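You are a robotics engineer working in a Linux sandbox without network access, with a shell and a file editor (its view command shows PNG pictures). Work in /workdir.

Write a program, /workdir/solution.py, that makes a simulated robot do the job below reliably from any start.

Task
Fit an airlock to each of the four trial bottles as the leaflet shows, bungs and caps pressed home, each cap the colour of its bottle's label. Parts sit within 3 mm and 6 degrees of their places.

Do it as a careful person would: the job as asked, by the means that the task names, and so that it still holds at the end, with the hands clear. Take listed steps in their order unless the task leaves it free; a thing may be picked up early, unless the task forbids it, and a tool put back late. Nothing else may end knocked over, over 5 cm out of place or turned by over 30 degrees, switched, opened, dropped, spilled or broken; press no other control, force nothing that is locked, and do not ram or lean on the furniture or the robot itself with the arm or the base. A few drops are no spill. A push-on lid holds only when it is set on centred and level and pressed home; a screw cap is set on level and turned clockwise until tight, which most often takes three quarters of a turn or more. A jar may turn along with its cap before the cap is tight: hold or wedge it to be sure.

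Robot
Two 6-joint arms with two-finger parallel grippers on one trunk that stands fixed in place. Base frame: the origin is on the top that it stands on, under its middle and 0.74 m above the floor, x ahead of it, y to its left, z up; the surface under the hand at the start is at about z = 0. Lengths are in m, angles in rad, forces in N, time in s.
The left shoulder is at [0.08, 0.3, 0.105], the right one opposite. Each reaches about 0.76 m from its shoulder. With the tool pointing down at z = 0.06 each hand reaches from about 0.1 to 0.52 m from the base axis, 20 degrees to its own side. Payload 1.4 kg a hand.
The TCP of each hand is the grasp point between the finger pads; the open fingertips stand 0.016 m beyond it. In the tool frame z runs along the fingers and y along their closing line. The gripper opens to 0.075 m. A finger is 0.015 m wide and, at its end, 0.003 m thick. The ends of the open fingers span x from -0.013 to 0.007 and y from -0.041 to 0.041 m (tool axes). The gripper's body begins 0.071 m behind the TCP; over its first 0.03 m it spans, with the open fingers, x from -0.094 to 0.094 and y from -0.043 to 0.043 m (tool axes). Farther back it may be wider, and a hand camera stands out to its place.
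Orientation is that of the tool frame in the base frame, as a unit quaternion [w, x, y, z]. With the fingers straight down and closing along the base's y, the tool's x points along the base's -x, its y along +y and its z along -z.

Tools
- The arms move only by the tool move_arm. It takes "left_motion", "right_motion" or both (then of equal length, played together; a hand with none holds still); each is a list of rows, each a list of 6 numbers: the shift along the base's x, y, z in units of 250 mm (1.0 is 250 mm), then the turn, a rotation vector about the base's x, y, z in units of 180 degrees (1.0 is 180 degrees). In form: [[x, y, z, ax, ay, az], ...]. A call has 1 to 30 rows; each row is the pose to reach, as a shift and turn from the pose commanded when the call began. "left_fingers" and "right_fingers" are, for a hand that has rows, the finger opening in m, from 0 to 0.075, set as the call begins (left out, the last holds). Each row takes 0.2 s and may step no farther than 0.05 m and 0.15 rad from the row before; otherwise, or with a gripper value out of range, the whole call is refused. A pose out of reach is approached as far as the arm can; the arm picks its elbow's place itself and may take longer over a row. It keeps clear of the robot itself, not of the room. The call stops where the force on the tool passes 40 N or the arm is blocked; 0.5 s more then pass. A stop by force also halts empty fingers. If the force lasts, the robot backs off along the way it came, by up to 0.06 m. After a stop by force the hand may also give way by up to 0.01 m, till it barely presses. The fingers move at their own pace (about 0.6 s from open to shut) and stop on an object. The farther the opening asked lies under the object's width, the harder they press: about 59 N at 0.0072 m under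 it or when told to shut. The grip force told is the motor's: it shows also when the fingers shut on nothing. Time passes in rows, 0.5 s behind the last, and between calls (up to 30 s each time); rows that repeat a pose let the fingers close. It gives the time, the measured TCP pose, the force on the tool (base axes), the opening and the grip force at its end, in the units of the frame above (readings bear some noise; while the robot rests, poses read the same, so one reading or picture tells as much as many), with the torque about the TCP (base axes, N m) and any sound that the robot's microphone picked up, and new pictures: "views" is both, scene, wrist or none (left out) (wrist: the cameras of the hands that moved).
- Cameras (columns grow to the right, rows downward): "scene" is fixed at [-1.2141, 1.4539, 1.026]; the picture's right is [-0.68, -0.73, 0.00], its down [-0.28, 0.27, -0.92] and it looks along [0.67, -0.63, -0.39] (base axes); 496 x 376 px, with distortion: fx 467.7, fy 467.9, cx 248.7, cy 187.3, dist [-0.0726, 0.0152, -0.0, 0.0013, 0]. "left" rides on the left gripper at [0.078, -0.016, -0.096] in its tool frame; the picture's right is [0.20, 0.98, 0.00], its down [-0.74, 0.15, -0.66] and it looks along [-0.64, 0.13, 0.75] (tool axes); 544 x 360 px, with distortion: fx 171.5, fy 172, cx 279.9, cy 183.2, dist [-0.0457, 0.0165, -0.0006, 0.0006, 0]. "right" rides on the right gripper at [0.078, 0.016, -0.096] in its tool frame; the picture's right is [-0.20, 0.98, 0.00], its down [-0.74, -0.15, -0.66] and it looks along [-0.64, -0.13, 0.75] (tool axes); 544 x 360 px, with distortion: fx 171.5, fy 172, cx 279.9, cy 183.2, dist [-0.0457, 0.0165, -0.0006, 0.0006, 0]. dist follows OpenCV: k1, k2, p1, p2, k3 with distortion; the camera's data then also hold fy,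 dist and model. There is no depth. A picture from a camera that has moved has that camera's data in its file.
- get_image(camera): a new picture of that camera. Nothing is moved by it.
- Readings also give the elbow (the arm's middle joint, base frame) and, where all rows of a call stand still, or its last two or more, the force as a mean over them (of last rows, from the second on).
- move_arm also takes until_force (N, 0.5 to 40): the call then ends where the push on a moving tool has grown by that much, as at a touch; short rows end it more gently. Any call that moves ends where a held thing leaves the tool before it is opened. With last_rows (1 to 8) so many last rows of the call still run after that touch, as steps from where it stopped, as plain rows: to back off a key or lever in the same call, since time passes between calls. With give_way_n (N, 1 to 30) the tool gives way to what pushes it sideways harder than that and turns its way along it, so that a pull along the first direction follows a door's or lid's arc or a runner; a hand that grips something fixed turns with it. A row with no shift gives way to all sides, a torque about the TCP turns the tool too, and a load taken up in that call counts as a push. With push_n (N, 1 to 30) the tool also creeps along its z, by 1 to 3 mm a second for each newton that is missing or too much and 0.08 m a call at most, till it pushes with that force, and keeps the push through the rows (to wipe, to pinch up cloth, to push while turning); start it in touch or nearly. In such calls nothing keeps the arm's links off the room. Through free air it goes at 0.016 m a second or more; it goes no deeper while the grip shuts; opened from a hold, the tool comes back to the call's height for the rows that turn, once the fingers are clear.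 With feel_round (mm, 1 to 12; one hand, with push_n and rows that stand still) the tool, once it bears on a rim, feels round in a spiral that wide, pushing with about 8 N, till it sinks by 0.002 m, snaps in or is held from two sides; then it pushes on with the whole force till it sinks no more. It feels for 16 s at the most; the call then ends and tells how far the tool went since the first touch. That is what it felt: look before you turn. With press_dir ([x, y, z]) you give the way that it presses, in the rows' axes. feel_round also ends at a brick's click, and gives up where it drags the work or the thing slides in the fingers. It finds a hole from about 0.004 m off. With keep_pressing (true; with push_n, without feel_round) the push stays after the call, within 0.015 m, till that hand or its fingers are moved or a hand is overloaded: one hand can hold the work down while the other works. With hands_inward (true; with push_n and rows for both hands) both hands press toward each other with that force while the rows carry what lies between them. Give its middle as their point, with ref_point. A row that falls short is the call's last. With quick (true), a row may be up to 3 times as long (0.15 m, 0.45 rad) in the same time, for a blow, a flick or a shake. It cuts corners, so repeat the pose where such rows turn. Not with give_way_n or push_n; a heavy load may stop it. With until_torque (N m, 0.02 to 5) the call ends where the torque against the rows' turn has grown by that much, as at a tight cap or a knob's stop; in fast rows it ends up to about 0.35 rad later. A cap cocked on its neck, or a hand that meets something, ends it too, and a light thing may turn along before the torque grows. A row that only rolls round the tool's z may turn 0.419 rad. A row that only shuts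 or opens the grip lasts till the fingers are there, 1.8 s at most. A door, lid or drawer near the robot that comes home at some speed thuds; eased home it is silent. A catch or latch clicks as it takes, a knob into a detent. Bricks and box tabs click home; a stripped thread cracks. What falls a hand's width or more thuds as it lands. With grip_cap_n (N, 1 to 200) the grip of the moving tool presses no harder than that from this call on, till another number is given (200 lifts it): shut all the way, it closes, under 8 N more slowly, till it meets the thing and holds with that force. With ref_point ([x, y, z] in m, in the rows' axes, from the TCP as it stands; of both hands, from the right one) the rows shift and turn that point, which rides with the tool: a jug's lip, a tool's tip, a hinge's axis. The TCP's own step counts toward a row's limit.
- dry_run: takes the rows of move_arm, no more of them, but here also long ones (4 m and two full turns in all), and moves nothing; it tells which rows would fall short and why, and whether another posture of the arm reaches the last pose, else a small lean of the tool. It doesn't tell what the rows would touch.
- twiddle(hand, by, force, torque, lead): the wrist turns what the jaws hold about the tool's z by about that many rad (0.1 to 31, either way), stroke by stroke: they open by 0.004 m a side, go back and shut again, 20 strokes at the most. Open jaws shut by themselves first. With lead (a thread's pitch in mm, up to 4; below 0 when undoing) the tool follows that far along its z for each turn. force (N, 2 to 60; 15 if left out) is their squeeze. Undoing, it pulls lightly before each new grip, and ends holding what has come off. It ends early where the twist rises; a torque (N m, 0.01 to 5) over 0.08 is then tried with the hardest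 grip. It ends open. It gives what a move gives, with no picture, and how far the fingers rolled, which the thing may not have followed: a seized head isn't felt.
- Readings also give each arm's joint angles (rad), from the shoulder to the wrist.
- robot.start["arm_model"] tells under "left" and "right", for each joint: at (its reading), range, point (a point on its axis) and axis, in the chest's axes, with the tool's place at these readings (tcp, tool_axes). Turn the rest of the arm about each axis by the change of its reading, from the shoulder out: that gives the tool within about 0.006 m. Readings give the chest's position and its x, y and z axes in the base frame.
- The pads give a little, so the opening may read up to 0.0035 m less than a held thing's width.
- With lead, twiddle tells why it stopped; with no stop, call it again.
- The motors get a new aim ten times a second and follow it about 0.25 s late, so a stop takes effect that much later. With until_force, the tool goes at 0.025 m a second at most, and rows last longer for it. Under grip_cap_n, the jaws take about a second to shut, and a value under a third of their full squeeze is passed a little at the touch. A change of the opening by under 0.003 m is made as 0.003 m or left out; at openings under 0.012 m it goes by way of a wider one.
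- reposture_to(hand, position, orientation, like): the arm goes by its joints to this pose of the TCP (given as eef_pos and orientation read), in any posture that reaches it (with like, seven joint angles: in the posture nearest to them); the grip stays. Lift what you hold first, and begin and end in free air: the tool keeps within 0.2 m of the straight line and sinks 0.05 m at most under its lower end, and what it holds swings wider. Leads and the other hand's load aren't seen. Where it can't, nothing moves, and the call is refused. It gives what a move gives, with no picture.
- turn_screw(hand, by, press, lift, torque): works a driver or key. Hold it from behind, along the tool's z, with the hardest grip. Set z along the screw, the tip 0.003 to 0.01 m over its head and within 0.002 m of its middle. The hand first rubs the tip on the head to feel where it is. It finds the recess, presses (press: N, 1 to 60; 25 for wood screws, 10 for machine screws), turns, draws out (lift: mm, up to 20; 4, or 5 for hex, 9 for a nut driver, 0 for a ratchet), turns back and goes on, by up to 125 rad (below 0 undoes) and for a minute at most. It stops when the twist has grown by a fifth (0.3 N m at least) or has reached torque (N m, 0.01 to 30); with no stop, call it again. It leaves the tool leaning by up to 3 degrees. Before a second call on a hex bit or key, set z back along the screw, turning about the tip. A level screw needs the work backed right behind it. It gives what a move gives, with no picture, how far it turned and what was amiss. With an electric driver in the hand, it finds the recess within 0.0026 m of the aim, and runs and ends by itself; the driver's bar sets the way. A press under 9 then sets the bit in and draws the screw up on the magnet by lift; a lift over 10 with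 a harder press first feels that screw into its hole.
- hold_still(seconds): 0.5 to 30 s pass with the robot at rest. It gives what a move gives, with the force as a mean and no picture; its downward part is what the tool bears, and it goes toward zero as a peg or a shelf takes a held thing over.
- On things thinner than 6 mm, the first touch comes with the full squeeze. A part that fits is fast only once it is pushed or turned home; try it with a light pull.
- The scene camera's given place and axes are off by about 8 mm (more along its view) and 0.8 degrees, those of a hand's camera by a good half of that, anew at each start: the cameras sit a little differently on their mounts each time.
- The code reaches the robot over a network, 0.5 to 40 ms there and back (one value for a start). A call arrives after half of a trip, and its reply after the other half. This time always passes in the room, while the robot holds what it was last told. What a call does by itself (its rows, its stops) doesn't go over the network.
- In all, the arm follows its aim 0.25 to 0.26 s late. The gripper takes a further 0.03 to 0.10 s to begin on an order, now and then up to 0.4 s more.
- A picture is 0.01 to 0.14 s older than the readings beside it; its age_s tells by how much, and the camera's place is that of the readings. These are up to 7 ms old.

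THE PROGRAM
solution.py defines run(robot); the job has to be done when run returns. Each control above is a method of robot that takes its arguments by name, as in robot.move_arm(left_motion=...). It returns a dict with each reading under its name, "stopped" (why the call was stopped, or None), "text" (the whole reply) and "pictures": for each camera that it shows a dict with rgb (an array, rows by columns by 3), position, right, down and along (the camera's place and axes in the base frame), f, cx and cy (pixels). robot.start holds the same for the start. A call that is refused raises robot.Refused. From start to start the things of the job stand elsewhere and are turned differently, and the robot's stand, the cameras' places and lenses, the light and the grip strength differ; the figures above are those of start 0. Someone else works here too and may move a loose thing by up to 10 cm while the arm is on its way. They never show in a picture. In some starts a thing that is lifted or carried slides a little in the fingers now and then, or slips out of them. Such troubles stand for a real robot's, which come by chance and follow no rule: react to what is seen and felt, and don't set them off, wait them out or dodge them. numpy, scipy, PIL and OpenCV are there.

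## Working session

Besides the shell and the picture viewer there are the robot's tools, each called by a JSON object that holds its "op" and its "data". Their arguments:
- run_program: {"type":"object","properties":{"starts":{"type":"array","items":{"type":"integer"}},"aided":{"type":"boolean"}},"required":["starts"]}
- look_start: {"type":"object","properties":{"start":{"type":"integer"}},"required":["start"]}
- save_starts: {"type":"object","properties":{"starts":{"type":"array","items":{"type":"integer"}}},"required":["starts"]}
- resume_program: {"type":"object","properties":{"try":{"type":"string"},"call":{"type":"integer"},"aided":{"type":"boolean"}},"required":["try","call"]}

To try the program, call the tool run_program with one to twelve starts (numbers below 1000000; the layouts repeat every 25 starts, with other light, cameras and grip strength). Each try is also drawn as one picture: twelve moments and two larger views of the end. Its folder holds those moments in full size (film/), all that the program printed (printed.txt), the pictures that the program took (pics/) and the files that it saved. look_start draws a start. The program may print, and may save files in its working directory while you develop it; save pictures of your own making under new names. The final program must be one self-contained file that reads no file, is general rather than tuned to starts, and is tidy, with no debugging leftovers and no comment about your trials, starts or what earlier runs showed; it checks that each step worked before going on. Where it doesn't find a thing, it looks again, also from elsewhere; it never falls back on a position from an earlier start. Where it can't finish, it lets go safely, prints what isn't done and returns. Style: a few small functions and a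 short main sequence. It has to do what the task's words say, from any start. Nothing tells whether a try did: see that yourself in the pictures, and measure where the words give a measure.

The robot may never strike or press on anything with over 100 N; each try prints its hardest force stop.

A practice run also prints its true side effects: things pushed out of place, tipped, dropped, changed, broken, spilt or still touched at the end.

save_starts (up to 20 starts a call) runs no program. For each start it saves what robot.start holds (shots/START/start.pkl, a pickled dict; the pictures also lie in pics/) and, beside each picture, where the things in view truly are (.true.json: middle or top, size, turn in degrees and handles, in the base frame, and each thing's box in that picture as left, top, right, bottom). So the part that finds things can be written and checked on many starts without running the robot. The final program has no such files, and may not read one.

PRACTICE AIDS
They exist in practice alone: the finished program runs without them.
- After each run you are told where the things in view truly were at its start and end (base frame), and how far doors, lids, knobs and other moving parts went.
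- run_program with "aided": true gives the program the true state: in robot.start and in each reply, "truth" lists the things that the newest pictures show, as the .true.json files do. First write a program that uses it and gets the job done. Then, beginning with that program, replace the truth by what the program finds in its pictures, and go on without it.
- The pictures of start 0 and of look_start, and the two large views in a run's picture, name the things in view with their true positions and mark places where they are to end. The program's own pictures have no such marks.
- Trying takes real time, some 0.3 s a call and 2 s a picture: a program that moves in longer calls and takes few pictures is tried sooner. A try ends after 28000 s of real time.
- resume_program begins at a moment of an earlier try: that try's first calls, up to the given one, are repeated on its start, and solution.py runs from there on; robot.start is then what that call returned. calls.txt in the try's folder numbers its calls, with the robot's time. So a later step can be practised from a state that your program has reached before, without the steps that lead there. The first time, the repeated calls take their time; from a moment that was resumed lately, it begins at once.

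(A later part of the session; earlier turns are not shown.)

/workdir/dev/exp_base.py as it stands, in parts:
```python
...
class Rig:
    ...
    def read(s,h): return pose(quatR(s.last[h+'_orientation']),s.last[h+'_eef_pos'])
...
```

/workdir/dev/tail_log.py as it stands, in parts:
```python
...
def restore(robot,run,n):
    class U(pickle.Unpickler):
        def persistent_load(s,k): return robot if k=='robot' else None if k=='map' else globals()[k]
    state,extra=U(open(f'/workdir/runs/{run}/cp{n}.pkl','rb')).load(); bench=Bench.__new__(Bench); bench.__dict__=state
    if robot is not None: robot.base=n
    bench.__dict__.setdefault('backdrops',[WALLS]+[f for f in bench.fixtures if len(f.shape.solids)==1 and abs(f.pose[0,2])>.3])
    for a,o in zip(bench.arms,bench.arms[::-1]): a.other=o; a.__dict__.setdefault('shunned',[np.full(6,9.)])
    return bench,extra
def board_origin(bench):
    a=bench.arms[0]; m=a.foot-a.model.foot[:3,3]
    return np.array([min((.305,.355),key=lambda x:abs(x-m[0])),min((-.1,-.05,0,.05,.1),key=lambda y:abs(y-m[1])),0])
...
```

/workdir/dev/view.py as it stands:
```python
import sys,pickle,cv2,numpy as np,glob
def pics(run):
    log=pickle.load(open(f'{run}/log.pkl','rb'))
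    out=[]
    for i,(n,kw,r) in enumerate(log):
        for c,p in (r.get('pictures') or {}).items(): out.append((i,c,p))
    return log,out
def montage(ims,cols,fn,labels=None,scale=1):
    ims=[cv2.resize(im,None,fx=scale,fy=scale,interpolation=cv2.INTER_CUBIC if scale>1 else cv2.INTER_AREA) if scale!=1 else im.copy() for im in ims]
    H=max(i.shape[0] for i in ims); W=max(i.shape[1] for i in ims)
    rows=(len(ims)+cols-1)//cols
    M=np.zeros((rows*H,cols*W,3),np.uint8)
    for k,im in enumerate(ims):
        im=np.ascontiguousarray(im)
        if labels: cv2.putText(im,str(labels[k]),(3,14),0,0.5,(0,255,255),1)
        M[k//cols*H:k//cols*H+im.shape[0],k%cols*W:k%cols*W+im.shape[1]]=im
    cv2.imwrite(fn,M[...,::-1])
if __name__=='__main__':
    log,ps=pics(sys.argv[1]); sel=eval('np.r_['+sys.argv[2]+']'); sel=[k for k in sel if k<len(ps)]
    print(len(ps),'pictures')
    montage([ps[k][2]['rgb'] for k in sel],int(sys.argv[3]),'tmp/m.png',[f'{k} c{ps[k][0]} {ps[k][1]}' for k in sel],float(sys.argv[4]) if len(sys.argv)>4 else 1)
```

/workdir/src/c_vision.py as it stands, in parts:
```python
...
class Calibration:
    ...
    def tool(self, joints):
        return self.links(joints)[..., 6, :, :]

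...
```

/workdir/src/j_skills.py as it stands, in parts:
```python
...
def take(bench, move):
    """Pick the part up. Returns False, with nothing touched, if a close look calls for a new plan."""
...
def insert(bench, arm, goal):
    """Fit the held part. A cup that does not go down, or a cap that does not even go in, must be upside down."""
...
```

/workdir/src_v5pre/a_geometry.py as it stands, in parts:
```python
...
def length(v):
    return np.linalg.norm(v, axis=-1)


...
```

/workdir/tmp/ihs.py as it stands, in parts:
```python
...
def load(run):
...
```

{"op": "run_program", "data": {"starts": [106,107,108,110,112,115,121,122,100,114,123,109], "aided": true}}

```text
start 106: the program ran to its end; ended at 1070 s after 564 calls; force stops 1, the hardest at 59 N; side effects: none; picture: runs/032_start106/film.png
truly, at the start (base frame, m): airlock body middle [0.215, 0.416, 0.026], turned 65.0 degrees; inner cup middle [0.387, -0.19, 0.028], turned 146.0 degrees; airlock body middle [0.306, 0.408, 0.026], turned 3.0 degrees; inner cup middle [0.309, -0.18, 0.028], turned -85.0 degrees; airlock body middle [0.177, 0.279, 0.017], turned -101.0 degrees; inner cup middle [0.286, -0.224, 0.028], turned 163.0 degrees; airlock body middle [0.497, 0.368, 0.026], turned -120.0 degrees; inner cup middle [0.218, -0.064, 0.028], turned 59.0 degrees; bored bung middle [0.364, 0.448, 0.015], turned -148.0 degrees; red airlock cap middle [0.465, -0.175, 0.017], turned -90.0 degrees; bored bung middle [0.329, 0.291, 0.025], turned -101.0 degrees; yellow airlock cap middle [0.243, -0.32, 0.017], turned 39.0 degrees; bored bung middle [0.417, 0.459, 0.016], turned -180.0 degrees; green airlock cap middle [0.483, -0.296, 0.017], turned -144.0 degrees;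 bored bung middle [0.201, 0.161, 0.025], turned -71.0 degrees; blue airlock cap middle [0.404, -0.253, 0.017], turned -128.0 degrees
truly, at the end (base frame, m): airlock body middle [0.295, 0.01, 0.181], turned 74.0 degrees; inner cup middle [0.296, -0.071, 0.197], turned 176.0 degrees; airlock body middle [0.295, -0.07, 0.181], turned 85.0 degrees; inner cup middle [0.294, 0.09, 0.197], turned -122.0 degrees; airlock body middle [0.295, 0.17, 0.181], turned -75.0 degrees; inner cup middle [0.295, 0.009, 0.197], turned -157.0 degrees; airlock body middle [0.295, 0.09, 0.181], turned 99.0 degrees; inner cup middle [0.295, 0.172, 0.197], turned 108.0 degrees; bored bung middle [0.295, 0.09, 0.146], turned 157.0 degrees; red airlock cap middle [0.295, 0.17, 0.224], turned 31.0 degrees; bored bung middle [0.295, 0.01, 0.146], turned -23.0 degrees; yellow airlock cap middle [0.295, 0.09, 0.224], turned 45.0 degrees; bored bung middle [0.295, 0.17, 0.146], turned 163.0 degrees; green airlock cap middle [0.295, 0.01, 0.224], turned -92.0 degrees; bored bung middle [0.295, -0.07, 0.146], turned -148.0 degrees; blue airlock cap middle [0.295, -0.07, 0.224], turned -69.0 degrees
calls 564 time 1070 cpu 76 fitted 16

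start 107: the program ran to its end; ended at 1141 s after 612 calls; force stops 0; side effects: none; picture: runs/032_start107/film.png
truly, at the start (base frame, m): inner cup middle [0.198, -0.063, 0.028], turned 65.0 degrees; airlock body middle [0.421, 0.402, 0.026], turned -47.0 degrees; inner cup middle [0.275, -0.302, 0.028], turned 121.0 degrees; airlock body middle [0.465, 0.275, 0.056], turned -90.0 degrees; inner cup middle [0.407, -0.189, 0.028], turned 139.0 degrees; airlock body middle [0.321, 0.285, 0.026], turned -10.0 degrees; inner cup middle [0.229, -0.185, 0.028], turned -166.0 degrees; bored bung middle [0.259, 0.294, 0.025], turned 163.0 degrees; red airlock cap middle [0.208, -0.127, 0.017], turned -43.0 degrees; bored bung middle [0.281, 0.375, 0.025], turned -109.0 degrees; yellow airlock cap middle [0.41, -0.308, 0.017], turned -179.0 degrees; bored bung middle [0.537, 0.304, 0.015], turned 91.0 degrees; green airlock cap middle [0.511, -0.235, 0.017], turned -25.0 degrees; bored bung middle [0.466, 0.399, 0.025], turned 147.0 degrees; blue airlock cap middle [0.225, -0.233, 0.017], turned -96.0 degrees; black work board middle [0.355, 0.05, 0.018], turned -90.0 degrees
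truly, at the end (base frame, m): airlock body middle [0.295, 0.01, 0.181], turned -5.0 degrees; inner cup middle [0.294, 0.17, 0.197], turned 65.0 degrees; airlock body middle [0.295, 0.09, 0.181], turned -123.0 degrees; inner cup middle [0.295, 0.013, 0.197], turned 180.0 degrees; airlock body middle [0.295, -0.07, 0.181], turned -98.0 degrees; inner cup middle [0.295, -0.069, 0.197], turned 151.0 degrees; airlock body middle [0.295, 0.17, 0.181], turned 38.0 degrees; inner cup middle [0.295, 0.089, 0.197], turned -86.0 degrees; bored bung middle [0.295, 0.01, 0.146], turned 111.0 degrees; red airlock cap middle [0.295, 0.17, 0.224], turned -87.0 degrees; bored bung middle [0.295, -0.07, 0.146], turned 107.0 degrees; yellow airlock cap middle [0.295, 0.09, 0.224], turned -139.0 degrees; bored bung middle [0.295, 0.17, 0.146], turned 3.0 degrees; green airlock cap middle [0.295, 0.01, 0.224], turned -33.0 degrees; bored bung middle [0.295, 0.09, 0.146], turned 104.0 degrees; blue airlock cap middle [0.295, -0.07, 0.224], turned -143.0 degrees
calls 612 time 1141 cpu 91 fitted 16

start 108: the program ran to its end; ended at 1096 s after 561 calls; force stops 0; side effects: none; picture: runs/032_start108/film.png
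truly, at the start (base frame, m): airlock body middle [0.396, 0.44, 0.046], turned -76.0 degrees; inner cup middle [0.2, -0.083, 0.028], turned 47.0 degrees; inner cup middle [0.327, -0.323, 0.028], turned -25.0 degrees; airlock body middle [0.471, 0.424, 0.026], turned -42.0 degrees; inner cup middle [0.244, -0.179, 0.028], turned -180.0 degrees; airlock body middle [0.564, 0.417, 0.017], turned 142.0 degrees; inner cup middle [0.322, -0.2, 0.028], turned 106.0 degrees; bored bung middle [0.235, 0.393, 0.025], turned -6.0 degrees; red airlock cap middle [0.395, -0.315, 0.017], turned 1.0 degrees; bored bung middle [0.323, 0.352, 0.025], turned -1.0 degrees; yellow airlock cap middle [0.238, -0.27, 0.017], turned 68.0 degrees; green airlock cap middle [0.487, -0.185, 0.017], turned -160.0 degrees; bored bung middle [0.305, 0.445, 0.016], turned -6.0 degrees; blue airlock cap middle [0.501, -0.288, 0.017], turned -20.0 degrees; black work board middle [0.355, 0.05, 0.018], turned -90.0 degrees; yeast trial stand middle [0.295, 0.05, 0.078], turned -90.0 degrees
truly, at the end (base frame, m): airlock body middle [0.295, -0.07, 0.181], turned -98.0 degrees; inner cup middle [0.294, 0.008, 0.197], turned 127.0 degrees; airlock body middle [0.295, 0.17, 0.181], turned 165.0 degrees; inner cup middle [0.292, -0.068, 0.197], turned 86.0 degrees; airlock body middle [0.295, 0.01, 0.181], turned 114.0 degrees; inner cup middle [0.295, 0.088, 0.197], turned 170.0 degrees; airlock body middle [0.295, 0.09, 0.181], turned 179.0 degrees; inner cup middle [0.293, 0.171, 0.197], turned 159.0 degrees; bored bung middle [0.295, 0.09, 0.146], turned -154.0 degrees; red airlock cap middle [0.295, 0.17, 0.224], turned 31.0 degrees; bored bung middle [0.295, 0.01, 0.146], turned -108.0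 degrees; yellow airlock cap middle [0.295, 0.09, 0.224], turned -178.0 degrees; bored bung middle [0.295, -0.07, 0.146], turned -156.0 degrees; green airlock cap middle [0.295, 0.01, 0.224], turned 173.0 degrees; bored bung middle [0.295, 0.17, 0.146], turned -157.0 degrees; blue airlock cap middle [0.295, -0.07, 0.224], turned 131.0 degrees
calls 561 time 1096 cpu 89 fitted 16

start 110: the program ran to its end; ended at 1095 s after 566 calls; force stops 0; side effects: none; picture: runs/032_start110/film.png
truly, at the start (base frame, m): airlock body middle [0.273, 0.188, 0.026], turned -3.0 degrees; inner cup middle [0.449, -0.421, 0.028], turned 4.0 degrees; airlock body middle [0.188, 0.2, 0.046], turned -27.0 degrees; inner cup middle [0.273, -0.261, 0.028], turned -15.0 degrees; airlock body middle [0.465, 0.175, 0.056], turned -90.0 degrees; inner cup middle [0.229, -0.396, 0.028], turned 78.0 degrees; airlock body middle [0.396, 0.293, 0.026], turned 115.0 degrees; inner cup middle [0.246, -0.455, 0.019], turned 146.0 degrees; bored bung middle [0.338, 0.319, 0.025], turned -166.0 degrees; red airlock cap middle [0.304, -0.38, 0.017], turned 158.0 degrees; bored bung middle [0.543, 0.263, 0.015], turned 99.0 degrees; yellow airlock cap middle [0.369, -0.444, 0.013], turned -19.0 degrees; bored bung middle [0.254, 0.319, 0.025], turned 66.0 degrees; green airlock cap middle [0.461, -0.295, 0.017], turned 109.0 degrees; bored bung middle [0.442, 0.362, 0.016], turned -170.0 degrees; blue airlock cap middle [0.393, -0.301, 0.017], turned 79.0 degrees
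truly, at the end (base frame, m): airlock body middle [0.295, 0.07, 0.181], turned 104.0 degrees; inner cup middle [0.295, -0.09, 0.197], turned 163.0 degrees; airlock body middle [0.295, -0.17, 0.181], turned -35.0 degrees; inner cup middle [0.294, 0.07, 0.197], turned -56.0 degrees; airlock body middle [0.295, -0.09, 0.181], turned -82.0 degrees; inner cup middle [0.293, -0.17, 0.197], turned -155.0 degrees; airlock body middle [0.295, -0.01, 0.181], turned 0.0 degrees; inner cup middle [0.295, -0.01, 0.197], turned -94.0 degrees; bored bung middle [0.295, -0.17, 0.146], turned 170.0 degrees; red airlock cap middle [0.295, 0.07, 0.224], turned -144.0 degrees; bored bung middle [0.295, 0.07, 0.146], turned 103.0 degrees; yellow airlock cap middle [0.295, -0.01, 0.224], turned 132.0 degrees; bored bung middle [0.295, -0.09, 0.146], turned 18.0 degrees; green airlock cap middle [0.295, -0.09, 0.224], turned 173.0 degrees; bored bung middle [0.295, -0.01, 0.146], turned 70.0 degrees; blue airlock cap middle [0.295, -0.17, 0.224], turned 113.0 degrees
calls 566 time 1095 cpu 80 fitted 16

start 112: the program ran to its end; ended at 1384 s after 717 calls; force stops 0; side effects: air body3 on the floor; picture: runs/032_start112/film.png
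truly, at the start (base frame, m): airlock body middle [0.137, 0.211, 0.046], turned -14.0 degrees; inner cup middle [0.166, -0.175, 0.028], turned 157.0 degrees; airlock body middle [0.47, 0.21, 0.046], turned 20.0 degrees; inner cup middle [0.194, -0.364, 0.028], turned -115.0 degrees; airlock body middle [0.436, 0.31, 0.026], turned -70.0 degrees; airlock body middle [0.157, 0.118, 0.026], turned 1.0 degrees; inner cup middle [0.219, -0.41, 0.028], turned -22.0 degrees; red airlock cap middle [0.35, -0.277, 0.017], turned -144.0 degrees; bored bung middle [0.354, 0.31, 0.025], turned -56.0 degrees; yellow airlock cap middle [0.203, -0.27, 0.017], turned 60.0 degrees; bored bung middle [0.309, 0.24, 0.025], turned -152.0 degrees; green airlock cap middle [0.358, -0.407, 0.017], turned -41.0 degrees; bored bung middle [0.287, 0.313, 0.025], turned 69.0 degrees; blue airlock cap middle [0.272, -0.343, 0.017], turned -88.0 degrees; yeast trial stand middle [0.245, -0.05, 0.078], turned -90.0 degrees; black work board middle [0.305, -0.05, 0.018], turned -90.0 degrees
truly, at the end (base frame, m): airlock body middle [0.245, -0.171, 0.181], turned -56.0 degrees; inner cup middle [0.244, -0.092, 0.197], turned -104.0 degrees; airlock body middle [0.245, -0.091, 0.181], turned -45.0 degrees; inner cup middle [0.194, -0.364, 0.028], turned -115.0 degrees; airlock body middle [0.245, -0.011, 0.181], turned -15.0 degrees; inner cup middle [0.245, -0.168, 0.197], turned -113.0 degrees; inner cup middle [0.245, -0.01, 0.197], turned 71.0 degrees; bored bung middle [0.245, 0.069, 0.146], turned -58.0 degrees; red airlock cap middle [0.35, -0.277, 0.017], turned -144.0 degrees; bored bung middle [0.245, -0.091, 0.146], turned -129.0 degrees; yellow airlock cap middle [0.245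, -0.011, 0.224], turned 65.0 degrees; bored bung middle [0.245, -0.011, 0.146], turned 121.0 degrees; green airlock cap middle [0.245, -0.091, 0.224], turned 9.0 degrees; bored bung middle [0.245, -0.171, 0.146], turned 24.0 degrees; blue airlock cap middle [0.245, -0.171, 0.224], turned -116.0 degrees; yeast trial stand middle [0.245, -0.051, 0.078], turned -90.0 degrees
calls 717 time 1384 cpu 220 fitted 13

start 115: the program ran to its end; ended at 1155 s after 619 calls; force stops 0; side effects: none; picture: runs/032_start115/film.png
truly, at the start (base frame, m): airlock body middle [0.307, 0.223, 0.026], turned -59.0 degrees; inner cup middle [0.172, -0.119, 0.01], turned 91.0 degrees; inner cup middle [0.307, -0.315, 0.028], turned 118.0 degrees; airlock body middle [0.465, 0.225, 0.056], turned -90.0 degrees; inner cup middle [0.234, -0.307, 0.028], turned -174.0 degrees; airlock body middle [0.576, 0.332, 0.017], turned -39.0 degrees; inner cup middle [0.243, -0.24, 0.028], turned -99.0 degrees; red airlock cap middle [0.369, -0.268, 0.017], turned 130.0 degrees; bored bung middle [0.201, 0.148, 0.025], turned 109.0 degrees; yellow airlock cap middle [0.244, -0.364, 0.017], turned -8.0 degrees; bored bung middle [0.313, 0.345, 0.025], turned 178.0 degrees; green airlock cap middle [0.207, -0.172, 0.017], turned -70.0 degrees; bored bung middle [0.415, 0.334, 0.025], turned -159.0 degrees; blue airlock cap middle [0.391, -0.362, 0.017], turned 42.0 degrees; black work board middle [0.355, 0.0, 0.018], turned -90.0 degrees; airlock leaflet middle [0.63, -0.11, 0.133], turned -90.0 degrees
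truly, at the end (base frame, m): airlock body middle [0.295, 0.04, 0.181], turned 14.0 degrees; inner cup middle [0.294, 0.121, 0.197], turned -36.0 degrees; airlock body middle [0.295, -0.12, 0.181], turned 110.0 degrees; inner cup middle [0.294, -0.038, 0.197], turned 159.0 degrees; airlock body middle [0.295, -0.04, 0.181], turned -71.0 degrees; inner cup middle [0.295, -0.123, 0.197], turned 126.0 degrees; airlock body middle [0.295, 0.12, 0.181], turned -138.0 degrees; inner cup middle [0.295, 0.04, 0.197], turned -140.0 degrees; bored bung middle [0.295, 0.12, 0.146], turned -67.0 degrees; red airlock cap middle [0.295, 0.12, 0.224], turned 119.0 degrees; bored bung middle [0.295, -0.12, 0.146], turned 90.0 degrees; yellow airlock cap middle [0.295, 0.04, 0.224], turned 25.0 degrees; bored bung middle [0.295, -0.04, 0.146], turned 156.0 degrees; green airlock cap middle [0.295, -0.04, 0.224], turned 3.0 degrees; bored bung middle [0.295, 0.04, 0.146], turned 39.0 degrees; blue airlock cap middle [0.295, -0.12, 0.224], turned 75.0 degrees
calls 619 time 1155 cpu 88 fitted 16

start 121: the program ran to its end; ended at 1103 s after 565 calls; force stops 0; side effects: none; picture: runs/032_start121/film.png
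truly, at the start (base frame, m): airlock body middle [0.312, 0.342, 0.046], turned -14.0 degrees; inner cup middle [0.168, -0.251, 0.028], turned -29.0 degrees; airlock body middle [0.504, 0.261, 0.017], turned -49.0 degrees; inner cup middle [0.496, -0.435, 0.01], turned 80.0 degrees; airlock body middle [0.204, 0.218, 0.026], turned 134.0 degrees; inner cup middle [0.352, -0.455, 0.01], turned 177.0 degrees; airlock body middle [0.41, 0.343, 0.046], turned -53.0 degrees; inner cup middle [0.395, -0.27, 0.028], turned 168.0 degrees; bored bung middle [0.116, 0.034, 0.016], turned -85.0 degrees; red airlock cap middle [0.256, -0.405, 0.017], turned 135.0 degrees; bored bung middle [0.216, 0.292, 0.025], turned 67.0 degrees; yellow airlock cap middle [0.415, -0.378, 0.017], turned 149.0 degrees; bored bung middle [0.281, 0.198, 0.025], turned -143.0 degrees; green airlock cap middle [0.448, -0.311, 0.017], turned -110.0 degrees; bored bung middle [0.285, 0.281, 0.025], turned -173.0 degrees; blue airlock cap middle [0.214, -0.307, 0.017], turned 67.0 degrees
truly, at the end (base frame, m): airlock body middle [0.245, -0.17, 0.181], turned -17.0 degrees; inner cup middle [0.244, -0.089, 0.197], turned 21.0 degrees; airlock body middle [0.245, 0.07, 0.181], turned -173.0 degrees; inner cup middle [0.247, 0.07, 0.197], turned -172.0 degrees; airlock body middle [0.245, -0.01, 0.181], turned 43.0 degrees; inner cup middle [0.246, -0.011, 0.197], turned -127.0 degrees; airlock body middle [0.245, -0.09, 0.181], turned -84.0 degrees; inner cup middle [0.247, -0.169, 0.197], turned -109.0 degrees; bored bung middle [0.245, 0.07, 0.146], turned 78.0 degrees; red airlock cap middle [0.245, 0.07, 0.224], turned 173.0 degrees; bored bung middle [0.245, -0.17, 0.146], turned 85.0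 degrees; yellow airlock cap middle [0.245, -0.01, 0.224], turned -147.0 degrees; bored bung middle [0.245, -0.01, 0.146], turned -83.0 degrees; green airlock cap middle [0.245, -0.09, 0.224], turned -134.0 degrees; bored bung middle [0.245, -0.09, 0.146], turned 44.0 degrees; blue airlock cap middle [0.245, -0.17, 0.224], turned 24.0 degrees
calls 565 time 1103 cpu 98 fitted 16

start 122: the program ran to its end; ended at 1157 s after 627 calls; force stops 0; side effects: none; picture: runs/032_start122/film.png
truly, at the start (base frame, m): airlock body middle [0.395, 0.275, 0.056], turned -90.0 degrees; inner cup middle [0.229, -0.253, 0.028], turned -26.0 degrees; airlock body middle [0.132, 0.238, 0.017], turned -3.0 degrees; inner cup middle [0.176, -0.062, 0.01], turned 93.0 degrees; airlock body middle [0.522, 0.376, 0.046], turned 69.0 degrees; inner cup middle [0.422, -0.328, 0.028], turned -57.0 degrees; airlock body middle [0.301, 0.406, 0.026], turned -50.0 degrees; inner cup middle [0.322, -0.194, 0.028], turned -19.0 degrees; bored bung middle [0.232, 0.286, 0.025], turned 85.0 degrees; red airlock cap middle [0.434, -0.17, 0.017], turned -53.0 degrees; bored bung middle [0.3, 0.276, 0.025], turned -168.0 degrees; yellow airlock cap middle [0.26, -0.309, 0.017], turned -48.0 degrees; bored bung middle [0.408, 0.406, 0.025], turned 89.0 degrees; green airlock cap middle [0.419, -0.241, 0.017], turned 134.0 degrees; blue airlock cap middle [0.504, -0.329, 0.014], turned -162.0 degrees; black work board middle [0.355, 0.05, 0.018], turned -90.0 degrees
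truly, at the end (base frame, m): airlock body middle [0.295, 0.01, 0.181], turned -81.0 degrees; inner cup middle [0.295, 0.013, 0.197], turned 34.0 degrees; airlock body middle [0.295, 0.17, 0.181], turned -116.0 degrees; inner cup middle [0.295, 0.169, 0.197], turned 8.0 degrees; airlock body middle [0.295, -0.07, 0.181], turned 22.0 degrees; inner cup middle [0.294, -0.069, 0.197], turned 29.0 degrees; airlock body middle [0.295, 0.09, 0.181], turned 108.0 degrees; inner cup middle [0.296, 0.089, 0.197], turned -29.0 degrees; bored bung middle [0.295, 0.01, 0.146], turned 51.0 degrees; red airlock cap middle [0.295, 0.17, 0.224], turned -78.0 degrees; bored bung middle [0.295, 0.17, 0.146], turned -160.0 degrees; yellow airlock cap middle [0.295, 0.09, 0.224], turned -18.0 degrees; bored bung middle [0.295, 0.09, 0.146], turned 66.0 degrees; green airlock cap middle [0.295, 0.01, 0.224], turned 144.0 degrees; bored bung middle [0.295, -0.07, 0.146], turned -80.0 degrees; blue airlock cap middle [0.295, -0.07, 0.224], turned -74.0 degrees
calls 627 time 1157 cpu 83 fitted 16

start 100: the program ran to its end; ended at 990 s after 554 calls; force stops 1, the hardest at 64 N; side effects: none; picture: runs/032_start100/film.png
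truly, at the start (base frame, m): airlock body middle [0.222, 0.349, 0.026], turned 114.0 degrees; inner cup middle [0.2, -0.14, 0.028], turned -4.0 degrees; airlock body middle [0.388, 0.338, 0.026], turned 116.0 degrees; inner cup middle [0.216, -0.195, 0.028], turned 38.0 degrees; airlock body middle [0.491, 0.381, 0.026], turned -9.0 degrees; inner cup middle [0.372, -0.251, 0.028], turned -95.0 degrees; airlock body middle [0.525, 0.288, 0.046], turned -82.0 degrees; inner cup middle [0.273, -0.201, 0.028], turned 163.0 degrees; bored bung middle [0.17, 0.3, 0.016], turned -94.0 degrees; red airlock cap middle [0.484, -0.393, 0.013], turned -30.0 degrees; bored bung middle [0.261, 0.232, 0.025], turned 80.0 degrees; yellow airlock cap middle [0.277, -0.386, 0.015], turned 110.0 degrees; bored bung middle [0.325, 0.375, 0.025], turned 72.0 degrees; green airlock cap middle [0.278, -0.292, 0.017], turned -125.0 degrees; bored bung middle [0.349, 0.279, 0.025], turned 17.0 degrees; blue airlock cap middle [0.369, -0.335, 0.017], turned -32.0 degrees
truly, at the end (base frame, m): airlock body middle [0.295, -0.04, 0.181], turned 47.0 degrees; inner cup middle [0.296, -0.04, 0.197], turned 21.0 degrees; airlock body middle [0.387, 0.34, 0.026], turned 116.0 degrees; inner cup middle [0.295, 0.039, 0.197], turned 78.0 degrees; airlock body middle [0.295, 0.04, 0.181], turned 90.0 degrees; inner cup middle [0.294, -0.119, 0.197], turned -95.0 degrees; airlock body middle [0.295, -0.12, 0.181], turned -155.0 degrees; inner cup middle [0.273, -0.201, 0.028], turned 163.0 degrees; bored bung middle [0.295, 0.125, 0.158], turned -4.0 degrees; red airlock cap middle [0.484, -0.393, 0.013], turned -30.0 degrees; bored bung middle [0.295, -0.04, 0.146], turned 68.0 degrees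; yellow airlock cap middle [0.295, 0.04, 0.224], turned -83.0 degrees; bored bung middle [0.295, -0.12, 0.146], turned 15.0 degrees; green airlock cap middle [0.295, -0.04, 0.224], turned -91.0 degrees; bored bung middle [0.295, 0.04, 0.146], turned -54.0 degrees; blue airlock cap middle [0.295, -0.12, 0.224], turned 31.0 degrees
calls 554 time 990 cpu 77 fitted 12

start 114: the program ran to its end; ended at 1153 s after 592 calls; force stops 0; side effects: none; picture: runs/032_start114/film.png
truly, at the start (base frame, m): airlock body middle [0.245, 0.441, 0.046], turned 173.0 degrees; inner cup middle [0.176, -0.163, 0.01], turned -87.0 degrees; airlock body middle [0.391, 0.382, 0.026], turned 98.0 degrees; inner cup middle [0.328, -0.288, 0.028], turned -39.0 degrees; airlock body middle [0.205, 0.273, 0.026], turned 25.0 degrees; inner cup middle [0.398, -0.349, 0.01], turned -1.0 degrees; airlock body middle [0.331, 0.396, 0.026], turned 148.0 degrees; inner cup middle [0.408, -0.282, 0.028], turned -127.0 degrees; bored bung middle [0.174, 0.188, 0.015], turned 72.0 degrees; red airlock cap middle [0.464, -0.234, 0.017], turned 69.0 degrees; bored bung middle [0.207, 0.347, 0.025], turned 45.0 degrees; yellow airlock cap middle [0.389, -0.211, 0.017], turned 149.0 degrees; bored bung middle [0.327, 0.308, 0.025], turned 127.0 degrees; green airlock cap middle [0.314, -0.227, 0.017], turned -121.0 degrees; bored bung middle [0.474, 0.419, 0.025], turned -177.0 degrees; blue airlock cap middle [0.472, -0.32, 0.017], turned 25.0 degrees
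truly, at the end (base frame, m): airlock body middle [0.295, -0.07, 0.181], turned 139.0 degrees; airlock body middle [0.295, 0.17, 0.181], turned 49.0 degrees; airlock body middle [0.295, 0.09, 0.181], turned 114.0 degrees; inner cup middle [0.294, 0.171, 0.197], turned 97.0 degrees; airlock body middle [0.295, 0.01, 0.181], turned 53.0 degrees; bored bung middle [0.295, 0.17, 0.146], turned -109.0 degrees; red airlock cap middle [0.295, 0.17, 0.224], turned 60.0 degrees; bored bung middle [0.295, -0.07, 0.146], turned -66.0 degrees; yellow airlock cap middle [0.295, 0.09, 0.224], turned 136.0 degrees; bored bung middle [0.295, 0.09, 0.146], turned 49.0 degrees; green airlock cap middle [0.295, 0.01, 0.224], turned -59.0 degrees; bored bung middle [0.295, 0.01, 0.146], turned 67.0 degrees; blue airlock cap middle [0.295, -0.07, 0.224], turned 38.0 degrees; yeast trial stand middle [0.295, 0.05, 0.078], turned -90.0 degrees
calls 592 time 1153 cpu 103 fitted 16

start 123: the program ran to its end; ended at 1233 s after 663 calls; force stops 0; side effects: none; picture: runs/032_start123/film.png
truly, at the start (base frame, m): airlock body middle [0.247, 0.178, 0.026], turned -15.0 degrees; inner cup middle [0.441, -0.392, 0.028], turned 160.0 degrees; airlock body middle [0.268, 0.343, 0.046], turned -111.0 degrees; inner cup middle [0.24, -0.267, 0.028], turned 1.0 degrees; airlock body middle [0.254, 0.273, 0.026], turned -91.0 degrees; inner cup middle [0.325, -0.383, 0.028], turned -115.0 degrees; airlock body middle [0.433, 0.304, 0.026], turned 60.0 degrees; inner cup middle [0.281, -0.31, 0.028], turned 14.0 degrees; bored bung middle [0.331, 0.313, 0.025], turned 43.0 degrees; red airlock cap middle [0.459, -0.311, 0.017], turned -174.0 degrees; bored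 bung middle [0.544, 0.276, 0.016], turned -79.0 degrees; yellow airlock cap middle [0.237, -0.398, 0.017], turned 91.0 degrees; bored bung middle [0.205, 0.142, 0.025], turned -178.0 degrees; green airlock cap middle [0.386, -0.41, 0.017], turned -24.0 degrees; bored bung middle [0.494, 0.325, 0.025], turned -141.0 degrees; blue airlock cap middle [0.377, -0.317, 0.017], turned -135.0 degrees
truly, at the end (base frame, m): airlock body middle [0.295, -0.011, 0.181], turned 75.0 degrees; airlock body middle [0.295, -0.17, 0.181], turned -105.0 degrees; inner cup middle [0.295, -0.013, 0.197], turned -46.0 degrees; airlock body middle [0.295, 0.069, 0.181], turned -26.0 degrees; airlock body middle [0.295, -0.091, 0.181], turned 69.0 degrees; inner cup middle [0.294, 0.068, 0.197], turned -10.0 degrees; bored bung middle [0.295, -0.011, 0.146], turned -37.0 degrees; red airlock cap middle [0.295, 0.069, 0.224], turned 169.0 degrees; bored bung middle [0.295, 0.069, 0.146], turned -54.0 degrees; yellow airlock cap middle [0.295, -0.011, 0.224], turned 128.0 degrees; bored bung middle [0.295, -0.171, 0.146], turned -100.0 degrees; green airlock cap middle [0.295, -0.091, 0.224], turned 19.0 degrees; bored bung middle [0.295, -0.091, 0.146], turned 85.0 degrees; blue airlock cap middle [0.295, -0.17, 0.224], turned -87.0 degrees; yeast trial stand middle [0.295, -0.051, 0.078], turned -90.0 degrees
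calls 663 time 1233 cpu 99 fitted 16

start 109: the program ran to its end; ended at 2203 s after 1234 calls; force stops 0; side effects: none; picture: runs/032_start109/film.png
truly, at the start (base frame, m): airlock body middle [0.474, 0.402, 0.026], turned -136.0 degrees; inner cup middle [0.206, 0.152, 0.028], turned -149.0 degrees; airlock body middle [0.328, 0.413, 0.026], turned -48.0 degrees; inner cup middle [0.319, -0.215, 0.028], turned 97.0 degrees; airlock body middle [0.256, 0.424, 0.026], turned -103.0 degrees; inner cup middle [0.166, -0.067, 0.01], turned 89.0 degrees; airlock body middle [0.566, 0.368, 0.017], turned -47.0 degrees; inner cup middle [0.447, -0.315, 0.028], turned 139.0 degrees; bored bung middle [0.226, 0.308, 0.025], turned -46.0 degrees; red airlock cap middle [0.371, -0.227, 0.017], turned 84.0 degrees; bored bung middle [0.373, 0.487, 0.016], turned -145.0 degrees; yellow airlock cap middle [0.348, -0.304, 0.017], turned -118.0 degrees; bored bung middle [0.284, 0.283, 0.025], turned 169.0 degrees; green airlock cap middle [0.248, -0.312, 0.017], turned 151.0 degrees; bored bung middle [0.294, 0.351, 0.025], turned 24.0 degrees; blue airlock cap middle [0.455, -0.237, 0.017], turned 135.0 degrees
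truly, at the end (base frame, m): airlock body middle [0.428, 0.013, 0.026], turned 90.0 degrees; inner cup middle [0.305, -0.036, 0.14], turned 84.0 degrees; airlock body middle [0.288, 0.093, 0.181], turned -129.0 degrees; inner cup middle [0.291, 0.091, 0.197], turned 81.0 degrees; airlock body middle [0.294, -0.068, 0.181], turned 81.0 degrees; inner cup middle [0.42, -0.068, 0.019], turned 8.0 degrees; airlock body middle [0.566, 0.368, 0.017], turned -47.0 degrees; inner cup middle [0.297, -0.067, 0.197], turned -27.0 degrees; bored bung middle [0.294, -0.068, 0.146], turned -82.0 degrees; red airlock cap middle [0.371, -0.227, 0.017], turned 84.0 degrees; yellow airlock cap middle [0.188, 0.087, 0.014], turned -49.0 degrees; bored bung middle [0.287, 0.092, 0.146], turned -93.0 degrees; green airlock cap middle [0.248, 0.044, 0.029], turned -91.0 degrees; bored bung middle [0.29, 0.012, 0.146], turned 108.0 degrees; blue airlock cap middle [0.294, -0.068, 0.224], turned -173.0 degrees; yeast trial stand middle [0.289, 0.052, 0.078], turned -88.0 degrees
calls 1233 time 2203 cpu 203 fitted 10
```

```bash
cd /workdir && export PYTHONPATH=dev:$PYTHONPATH; python3 dev/sum.py 032; python3 tmp/fall.py 032
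```

```text
start100 c550 fit 12 slidefail 4 regrip 0 detour 1 replan 4 looks 14 alone 0 cups - [0,-1] [1,0] [-1,1] rack 0 0 -90.0
      c230 11x the left arm was held up: row 1 (row 1: the arm would meet t
      c340 1x the cup is not where it was seen
start106 c561 fit 16 slidefail 0 regrip 0 detour 2 replan 0 looks 2 alone 0 cups [0,2] [-1,0] [0,-1] [1,-1] rack 0 0 -90.0
start107 c609 fit 16 slidefail 8 regrip 0 detour 2 replan 1 looks 2 alone 0 cups [-1,0] [0,-1] [0,3] [0,1] rack 0 0 -90.0
start108 c557 fit 16 slidefail 0 regrip 0 detour 2 replan 1 looks 2 alone 0 cups [-2,1] [0,-2] [-1,-2] [-3,2] rack 0 0 -90.0
start109 c1231 fit 10 slidefail 39 regrip 2 detour 3 replan 4 looks 108 alone 0 cups - [-4,1] [-2,3] [2,3] rack -6 2 -88.0
      c196 1x the left arm was held up: the bung has slipped
      c198 1x the left arm was held up: it fell short
      c227 8x no bung is in sight
      c384 3x the bung is not where it was seen
      c511 25x neither hand can get at the part
      c859 1x the right arm was held up: the cap has slipped
      c898 1x the left arm was held up: row 1 steps farther than a row can
      c1067 2x the cap does not go home
start110 c563 fit 16 slidefail 1 regrip 0 detour 1 replan 0 looks 3 alone 0 cups [-1,0] [0,0] [0,0] [-2,0] rack 0 0 -90.0
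      c319 1x the cup is not where it was seen
start112 c713 fit 13 slidefail 16 regrip 0 detour 1 replan 2 looks 18 alone 0 cups - [0,0] [-1,-2] [0,2] rack 0 -1 -90.0
      c298 1x the bung does not go home
      c330 1x the left arm was held up: the bung has slipped
      c347 1x the left arm was held up: there is no free way
      c500 1x the body is not where it was seen
      c526 1x no body is in sight
      c535 14x neither hand can get at the part
start114 c587 fit 16 slidefail 1 regrip 0 detour 4 replan 0 looks 3 alone 0 cups [-1,1] [1,0] [0,0] [0,1] rack 0 0 -90.0
      c281 1x the fingers did not get the body
start115 c615 fit 16 slidefail 1 regrip 0 detour 2 replan 0 looks 2 alone 0 cups [-1,1] [0,0] [-1,2] [0,-3] rack 0 0 -90.0
start121 c562 fit 16 slidefail 0 regrip 0 detour 4 replan 0 looks 2 alone 0 cups [2,0] [1,-1] [-1,1] [2,1] rack 0 0 -90.0
      c179 1x the left arm was held up: there is no free way
      c182 1x the left arm was held up: it fell short
start122 c624 fit 16 slidefail 3 regrip 0 detour 2 replan 2 looks 2 alone 0 cups [0,-1] [1,-1] [0,3] [-1,1] rack 0 0 -90.0
start123 c660 fit 16 slidefail 4 regrip 0 detour 3 replan 1 looks 3 alone 0 cups [-1,-2] [0,-3] [-1,0] [1,-1] rack 0 0 -90.0
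      c465 1x the cup is not where it was seen
touch 0 40 clear [1.2 1.3 1.5 1.5 1.5 1.5 1.6 1.7 1.7 1.7 1.8 1.8 1.9 1.9 2.  2.2 2.3 2.3 2.4 2.4 2.5 2.5 2.5 2.6 2.7 2.7 2.8 2.8 2.9 3.  3.1 3.2 3.3 3.3 3.5 3.5 3.7 3.8 4.6 4.7] 
  z 219.2 tilt 1.2 held [-0.3  -0.23][0.64 0.72] fall [0.08 0.25][0.85 0.97] cap [0.   0.07][0.63 0.57] end [-0.23  0.1 ][1.01 1.51]
touch 1 4 clear [0.6 1.1 1.6 2.7] 
  z 219.5 tilt 5.0 held [ 0.75 -0.25][2.17 0.43] fall [-1.    0.25][2.35 0.83] cap [-0.5   0.25][0.87 0.43] end [-0.75  0.25][2.17 0.83]
big fall 107/369:[1. 2.]t4c4.6 108/338:[-3.  1.]t7c1.6 108/377:[-1. -2.]t2c1.5 110/347:[-2.  0.]t1c2.3 115/487:[0. 2.]t0c1.5 122/327:[-5.  1.]t17c0.6 122/366:[0. 2.]t2c2.8 122/408:[ 2. -1.]t1c1.5 123/501:[ 0. -2.]t1c1.3
big cap 109/690:[3. 1.] 109/790:[-2.  1.] 114/462:[-2.  1.] 115/361:[ 0. -2.]
end>=2.5 107/369:[0. 3.] 108/338:[-3.  2.] 109/690:[2. 3.] 109/790:[-4.  1.] 115/361:[ 0. -3.] 122/366:[0. 3.] 123/501:[ 0. -3.]
```

```bash
cd /workdir && grep -v "view \|grab" runs/032_start100/trace.txt | sed -n '/^c1[3-9][0-9] \|^c2[0-4][0-9] /p' | cut -c1-190 | head -50
```

```text
c130 t236   slide True [-0.5  0.5  3.2]/3 [-0.4  0.5  3.1]/2
c133 t241   press True snap 10:146/13 15:144/18 0:147/-2
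c136 t244 FIT bung True
c136 t244 plan left bung [-185.9  299.4   16.3] tilt 90 pitch -110 merit 0.12 DETOUR [-115.   270.    25.3]
c140 t256   close True 0.79 err [-0.3  1.1  0.3] tilt 89.9/90 true [-185.  300.   16.]
c149 t273 plan left bung [-115.   270.    25.3] tilt 90 pitch -45 merit 0.92 goal
c153 t279   close False 0.75 err [-2.7  0.6  0.3] tilt 72.0/74 true [-105.  269.   24.]
c153 t279 plan left bung [-107.7  269.6   24.3] tilt 72 pitch -35 merit 0.94 goal
c157 t283   close False 0.75 err [-6.   0.9  0.5] tilt 71.9/74 true [-105.  269.   24.]
c157 t283 plan left bung [-111.   269.9   24.5] tilt 72 pitch -45 merit 0.92 goal
c160 t287   close False 0.60 err [-5.2  3.1  0.3] tilt 72.1/74 true [-105.  269.   24.]
c160 t287 plan left bung [-110.2  272.1   24.3] tilt 72 pitch 90 merit 0.55 goal
c164 t296   close False 0.52 err [-4.9  2.9  0.3] tilt 72.1/74 true [-105.  269.   24.]
c164 t296 plan left bung [-109.9  271.9   24.3] tilt 72 pitch 80 merit 0.75 goal
c168 t301   close True 0.52 err [-4.4 -1.6  0.5] tilt 71.8/74 true [-105.  269.   24.]
c178 t321   hand 2 0.39/0.52 [-1.1 -0.6 -7.9  0.7] err [-0.6 -1.1 -1. ] tilt 21.2/94 true [-59. 121. 168.]
c183 t326   hand 2 0.47/0.44 [ 0.2 -0.4  2.3 -0.3] err [-6.2 -0.9  2.5] tilt 2.1/96 true [-51. 121. 168.]
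c191 t340   slide False [ 3.4 -3.  18.5]/3
c197 t346   hand 2 0.37/0.46 [-1.8 -0.2 -0.1 -0.1] err [-4.6 -1.   3.1] tilt 10.4/93 true [-55. 122. 170.]
c201 t354   slide False [ 2.7  0.7 17.5]/5
c210 t370   slide False [ 3.3  0.2 15.2]/4
c217 t382   slide False [ 2.3 -1.6 13.6]/3
c224 t394   slide True [ 3.   0.4 11.3]/2 [4.  1.7 6.5]/2
c228 t401   press False  10:148/13 15:144/18 20:136/21 0:134/28
c230 t403 TROUBLE the left arm was held up: row 1 (row 1: the arm would meet the robot's body; short by 0.015 m and 0.0 rad)
c231 t403 TROUBLE the left arm was held up: row 1 (row 1: the arm would meet the robot's body; short by 0.003 m and 0.0 rad)
c232 t404 TROUBLE the left arm was held up: row 1 (row 1: the arm would meet the robot's body; short by 0.004 m and 0.0 rad)
c233 t405 TROUBLE the left arm was held up: row 1 (row 1: the arm would meet the robot's body; short by 0.005 m and 0.0 rad)
c234 t406 TROUBLE the left arm was held up: row 1 (row 1: the arm would meet the robot's body; short by 0.005 m and 0.0 rad)
c235 t406 TROUBLE the left arm was held up: row 1 (row 1: the arm would meet the robot's body; short by 0.004 m and 0.0 rad)
c236 t407 TROUBLE the left arm was held up: row 1 (row 1: the arm would meet the robot's body; short by 0.004 m and 0.0 rad)
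c237 t408 TROUBLE the left arm was held up: row 1 (row 1: the arm would meet the robot's body; short by 0.004 m and 0.0 rad)
c238 t409 TROUBLE the left arm was held up: row 1 (row 1: the arm would meet the robot's body; short by 0.004 m and 0.0 rad)
c239 t409 TROUBLE the left arm was held up: row 1 (row 1: the arm would meet the robot's body; short by 0.004 m and 0.0 rad)
c240 t410 TROUBLE the left arm was held up: row 1 (row 1: the arm would meet the robot's body; short by 0.004 m and 0.0 rad)
c240 t410 FIT bung False
c240 t410 plan left body [171.7 287.8  46. ] tilt 0 pitch 45 merit 0.93 goal
c246 t424   close True 0.50 err [ 0.4 -0.3  0. ] tilt 0.2/0 true [170. 288.  46.]
```

```bash
cd /workdir && grep -v "view \|grab" runs/032_start109/trace.txt | sed -n '/^c1[3-9][0-9] \|^c2[0-2][0-9] /p' | cut -c1-170 | head -36; echo; grep -v "view \|grab" runs/032_start112/trace.txt | sed -n '/^c1[6-9][0-9] \|^c2[0-9][0-9] \|^c3[0-5][0-9] /p' | cut -c1-170 | head -50
```

```text
c132 t244   slide True [0.4 0.4 2.2]/2 [0.3 0.  2. ]/2
c135 t248   press True snap 10:145/10 15:142/15 0:145/1
c138 t252 FIT bung True
c138 t252 plan left bung [ 18.  439.9  15.5] tilt 180 pitch 140 merit 0.26 DETOUR [-40.  270.   25.3]
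c142 t264   close True 0.68 err [-0.7  2.1 -0.5] tilt 179.9/180 true [ 18. 437.  16.]
c154 t290 plan left bung [-40.  270.   25.3] tilt 90 pitch 80 merit 0.80 goal
c158 t295   close True 0.77 err [0.1 1.1 0.1] tilt 89.9/90 true [-43. 267.  25.]
c168 t313   hand 2 1.29/1.31 [-1.   0.2  0.2 -0.9] err [ 0.1  1.1 -0.1] tilt 0.9/1 true [-60. 119. 170.]
c173 t321   slide True [0.1 0.1 2.8]/-0 [ 0.2 -0.3  1.7]/0
c177 t327   press False  10:139/10 15:137/15 20:137/13 0:137/14
c193 t352   REGRIP
c195 t357   press False  10:137/17 0:143/-3
c196 t359 TROUBLE the left arm was held up: the bung has slipped
c198 t363 TROUBLE the left arm was held up: it fell short
c204 t373   missing 2 ['bung']
c207 t377   missing 3 ['bung']
c207 t377   missing 3 ['bung']
c210 t382   missing 4 ['bung']
c213 t387   missing 5 ['bung']
c215 t389   missing 6 ['bung']
c217 t392   missing 7 ['bung']
c220 t397   missing 8 ['bung']
c223 t403   missing 9 ['bung']
c225 t406   missing 10 ['bung']
c227 t409   missing 11 ['bung']
c227 t409 TROUBLE no bung is in sight

c161 t296   slide False [-1.  -1.1 11. ]/6
c165 t298   hand 2 1.47/1.42 [-0.1  0.2  0.2  0.9] err [0.  0.2 0.2] tilt 1.0/2 true [-60. 121. 172.]
c171 t310   slide False [-1.3 -0.7 11.2]/6
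c183 t329   slide False [-1.1 -2.3 14.7]/7
c192 t344   slide False [ 0.4 -1.3 10.9]/6
c201 t359   slide False [-0.7 -2.  15.2]/8
c209 t372   slide False [ 0.2 -3.3 12.8]/3
c217 t386   slide False [-1.5 -0.8 10.6]/8
c223 t396   slide False [-1.2 -1.5 13.4]/6
c227 t399   hand 2 0.97/1.22 [ -0.7  -0.3  -2.3 -12.6] err [0.9 0.9 0.3] tilt 12.1/14 true [-60. 122. 175.]
c233 t406   hand 2 1.36/1.36 [-0.3  0.1  0.5 -0.3] err [0.9 1.3 0.7] tilt 1.1/2 true [-62. 121. 170.]
c241 t421   slide False [-1.3 -1.1 11.2]/4
c248 t433   slide False [-0.5 -4.  15.3]/4
c256 t446   slide False [-1.5 -4.2 15.6]/5
c267 t466   slide False [-2.1 -1.1 15. ]/6 [-2.8 -5.1  7.8]/5
c279 t486   slide False [-0.3 -3.5 10.4]/3 [-0.7 -6.3  7.7]/5
c289 t503   slide False [-0.8 -2.4  8.9]/3 [-2.1 -3.8  8.4]/5
c298 t518   slide False [-1.  -3.2 11.5]/3
c298 t518 TROUBLE the bung does not go home
c307 t542 plan left bung [-55.  270.   25.3] tilt 90 pitch -45 merit 0.92 goal
c312 t547   close False 0.44 err [1.1 0.2 0.1] tilt 90.0/180 true [-59. 292.  25.]
c312 t547 plan left bung [-57.9 292.2  25.1] tilt 90 pitch -45 merit 0.92 goal
c315 t551   close True 0.64 err [0.7 0.5 0.1] tilt 89.7/180 true [-59. 292.  25.]
c326 t578   hand 2 0.76/0.55 [-3.2 -0.1  4.7  1. ] err [ 0.6  0.7 -2.6] tilt 5.5/91 true [-62. 120. 169.]
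c330 t587 TROUBLE the left arm was held up: the bung has slipped
c337 t601   missing 2 []
c337 t601 plan left bung [-199.6   81.3   15.3] tilt 72 pitch -70 merit 0.33 DETOUR [-55.  270.   25.3]
c343 t623   close True 0.79 err [-1.1  1.4  0.3] tilt 72.2/74 true [-198.   80.   15.]
c347 t631 TROUBLE the left arm was held up: there is no free way
c355 t657 plan left bung [-55.  270.   25.3] tilt 90 pitch 70 merit 0.83 goal
```

```bash
cd /workdir && export PYTHONPATH=dev:$PYTHONPATH && grep -v "view " runs/032_start112/trace.txt | sed -n '/^c1[3-6][0-9] /p' | cut -c1-170 | head -20; cat > tmp/bt.py <<'E'
import sys; sys.path.insert(0,'dev')
from lib import *
exec(open('dev/tail_log.py').read())
run,a,b,kind=sys.argv[1],int(sys.argv[2]),int(sys.argv[3]),sys.argv[4]
log=pickle.load(open(f'runs/{run}/log.pkl','rb')); cps=sorted(int(f.split('cp')[-1][:-4]) for f in glob.glob(f'runs/{run}/cp*')); B,_=restore(None,run,cps[0]); o=board_origin(B)
side=sys.argv[5] if len(sys.argv)>5 else 'left'; arm=[x for x in B.arms if x.side==side][0]
for n in range(a,b+1):
    nm,kw,r=log[n]
    if 'left_eef_pos' not in r: continue
    arm.take(r); P=arm.tool[:3,3]
    T=sorted((t for t in r.get('truth') or [] if t['name'].endswith(kind)),key=lambda t:length(np.array(t['centre'])-o-P))[:1]
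    print(n,nm[:4],kw.get(side+'_fingers',''),'tcp',P*1000,'w %.1f'%(arm.opening*1000),'F',np.round(r[side+'_wrist_force']),*[f"| {(np.array(t['centre'])-o)*1000} t{t['tilt']} y{t['yaw']}" for t in T],r.get('heard') or '',(r.get('stopped') or '')[:40])
E
python3 tmp/bt.py 032_start109 168 198 bung
```

```text
c131 t237   slide True [0.  0.4 1.7]/0 [0.  0.4 2. ]/1
c134 t241   press True snap 10:145/10 15:142/13 0:145/-2
c137 t244 FIT bung True
c137 t244 plan left bung [-134.4  354.4   24.5] tilt 0 pitch -30 merit 0.80 goal
c141 t255   close True 0.69 err [-0.4  0.7 -0.5] tilt 0.2/0 true [-134.  354.   25.]
c144 t261   grab w 27.8 g 17
c152 t280   hand 2 1.36/1.37 [ 0.8  0.5 -1.5  0.1] err [0.1 0.3 1. ] tilt 1.2/1 true [-61. 121. 173.]
c161 t296   slide False [-1.  -1.1 11. ]/6
c165 t298   hand 2 1.47/1.42 [-0.1  0.2  0.2  0.9] err [0.  0.2 0.2] tilt 1.0/2 true [-60. 121. 172.]
169 move  tcp [-61.6 119.6 181.5] w 31.9 F [ 0.  0. -1.] | [-59. 120. 168.] t2 y81.0  
170 move  tcp [-62.3 118.9 178.7] w 31.9 F [-0. -1.  0.] | [-60. 120. 165.] t2 y80.0  
171 move  tcp [-62.4 118.6 178.8] w 31.9 F [-0. -1.  1.] | [-60. 119. 165.] t2 y80.0  
172 move  tcp [-62.7 118.5 162.4] w 31.9 F [ 1.  1. -0.] | [-60. 120. 148.] t2 y80.0  
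173 move  tcp [-62.7 118.1 161.3] w 31.9 F [-0.  0.  0.] | [-60. 119. 147.] t2 y80.0  
174 move  tcp [-65.8 117.5 153. ] w 31.9 F [ 4. -1. 10.] | [-61. 120. 147.] t0 y80.0  
175 move  tcp [-67.1 116.8 150.4] w 31.9 F [ 0. -1. 15.] | [-60. 120. 146.] t0 y80.0  
176 move  tcp [-67.1 116.8 150.4] w 31.9 F [-1. -0. 13.] | [-60. 120. 146.] t0 y80.0  
177 move  tcp [-66.3 117.6 150.4] w 31.9 F [ 0. -1. 14.] | [-60. 120. 147.] t0 y80.0  
178 move 0.0386 tcp [-72.  122.2 124.7] w 39.2 F [ 2. -4.  8.] | [-60. 120. 147.] t0 y82.0  
179 move  tcp [-85.1 130.  131.4] w 39.2 F [-0. -1.  5.] | [-60. 120. 147.] t0 y83.0  
180 move  tcp [-86.2 134.  136.1] w 39.4 F [-2. -4.  2.] | [-60. 120. 147.] t0 y83.0  
181 move  tcp [-86.7 134.  134.8] w 39.4 F [-2. -3.  3.] | [-60. 120. 147.] t0 y83.0  
182 move  tcp [-86. 133. 135.] w 39.2 F [-3. -2.  2.] | [-60. 120. 147.] t0 y83.0  
183 move  tcp [-85.7 133.1 135.3] w 39.2 F [-5. -2.  2.] | [-60. 120. 147.] t0 y82.0  
184 move  tcp [-85.5 132.7 134.7] w 39.2 F [-5. -2.  3.] | [-60. 120. 147.] t0 y82.0  
185 move  tcp [-85.2 132.2 134.8] w 39.2 F [-5. -1.  2.] | [-60. 120. 147.] t0 y82.0  
186 move  tcp [-82.6 130.5 135.3] w 39.2 F [-4. -1.  1.] | [-60. 120. 147.] t0 y82.0  
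187 move  tcp [-81.6 129.6 136.7] w 39.4 F [-5. -2.  1.] | [-60. 120. 147.] t0 y82.0  
188 move  tcp [-81.1 129.  136.4] w 39.2 F [-4. -1.  1.] | [-60. 120. 147.] t0 y82.0  
189 move  tcp [-79.9 128.7 137.2] w 39.2 F [-3. -1.  1.] | [-60. 120. 147.] t0 y82.0  
190 move  tcp [-78.4 126.9 137.9] w 39.2 F [-4. -2.  0.] | [-60. 120. 147.] t0 y82.0  
191 move  tcp [-75.8 124.6 139.6] w 39.2 F [-3. -1.  2.] | [-60. 120. 147.] t0 y82.0  
192 move  tcp [-73.5 123.3 141.1] w 39.2 F [-2. -2.  0.] | [-60. 120. 147.] t0 y82.0  
193 move 0.0 tcp [-73.3 123.  140.8] w 37.4 F [-2. -2. -0.] | [-60. 120. 147.] t0 y82.0  
194 move  tcp [-64.8 120.3 131.6] w 38.3 F [-14.   5.  17.] | [-57. 120. 148.] t6 y76.0  
195 move  tcp [-66.4 120.  137.5] w 37.6 F [ 6. -3. -3.] | [-60. 120. 148.] t5 y74.0  
196 move  tcp [-78.9 123.6 149. ] w 36.7 F [  3.  -2. -11.] | [-71. 122. 148.] t4 y78.0  
197 move 0.0446 tcp [-69.5 127.7 175.9] w 44.9 F [ 0. -1. -0.] | [-71. 123. 148.] t4 y81.0  
198 move  tcp [-133.6  156.6  114.7] w 44.7 F [-0.  0.  2.] | [-71. 123. 147.] t0 y67.0  
```

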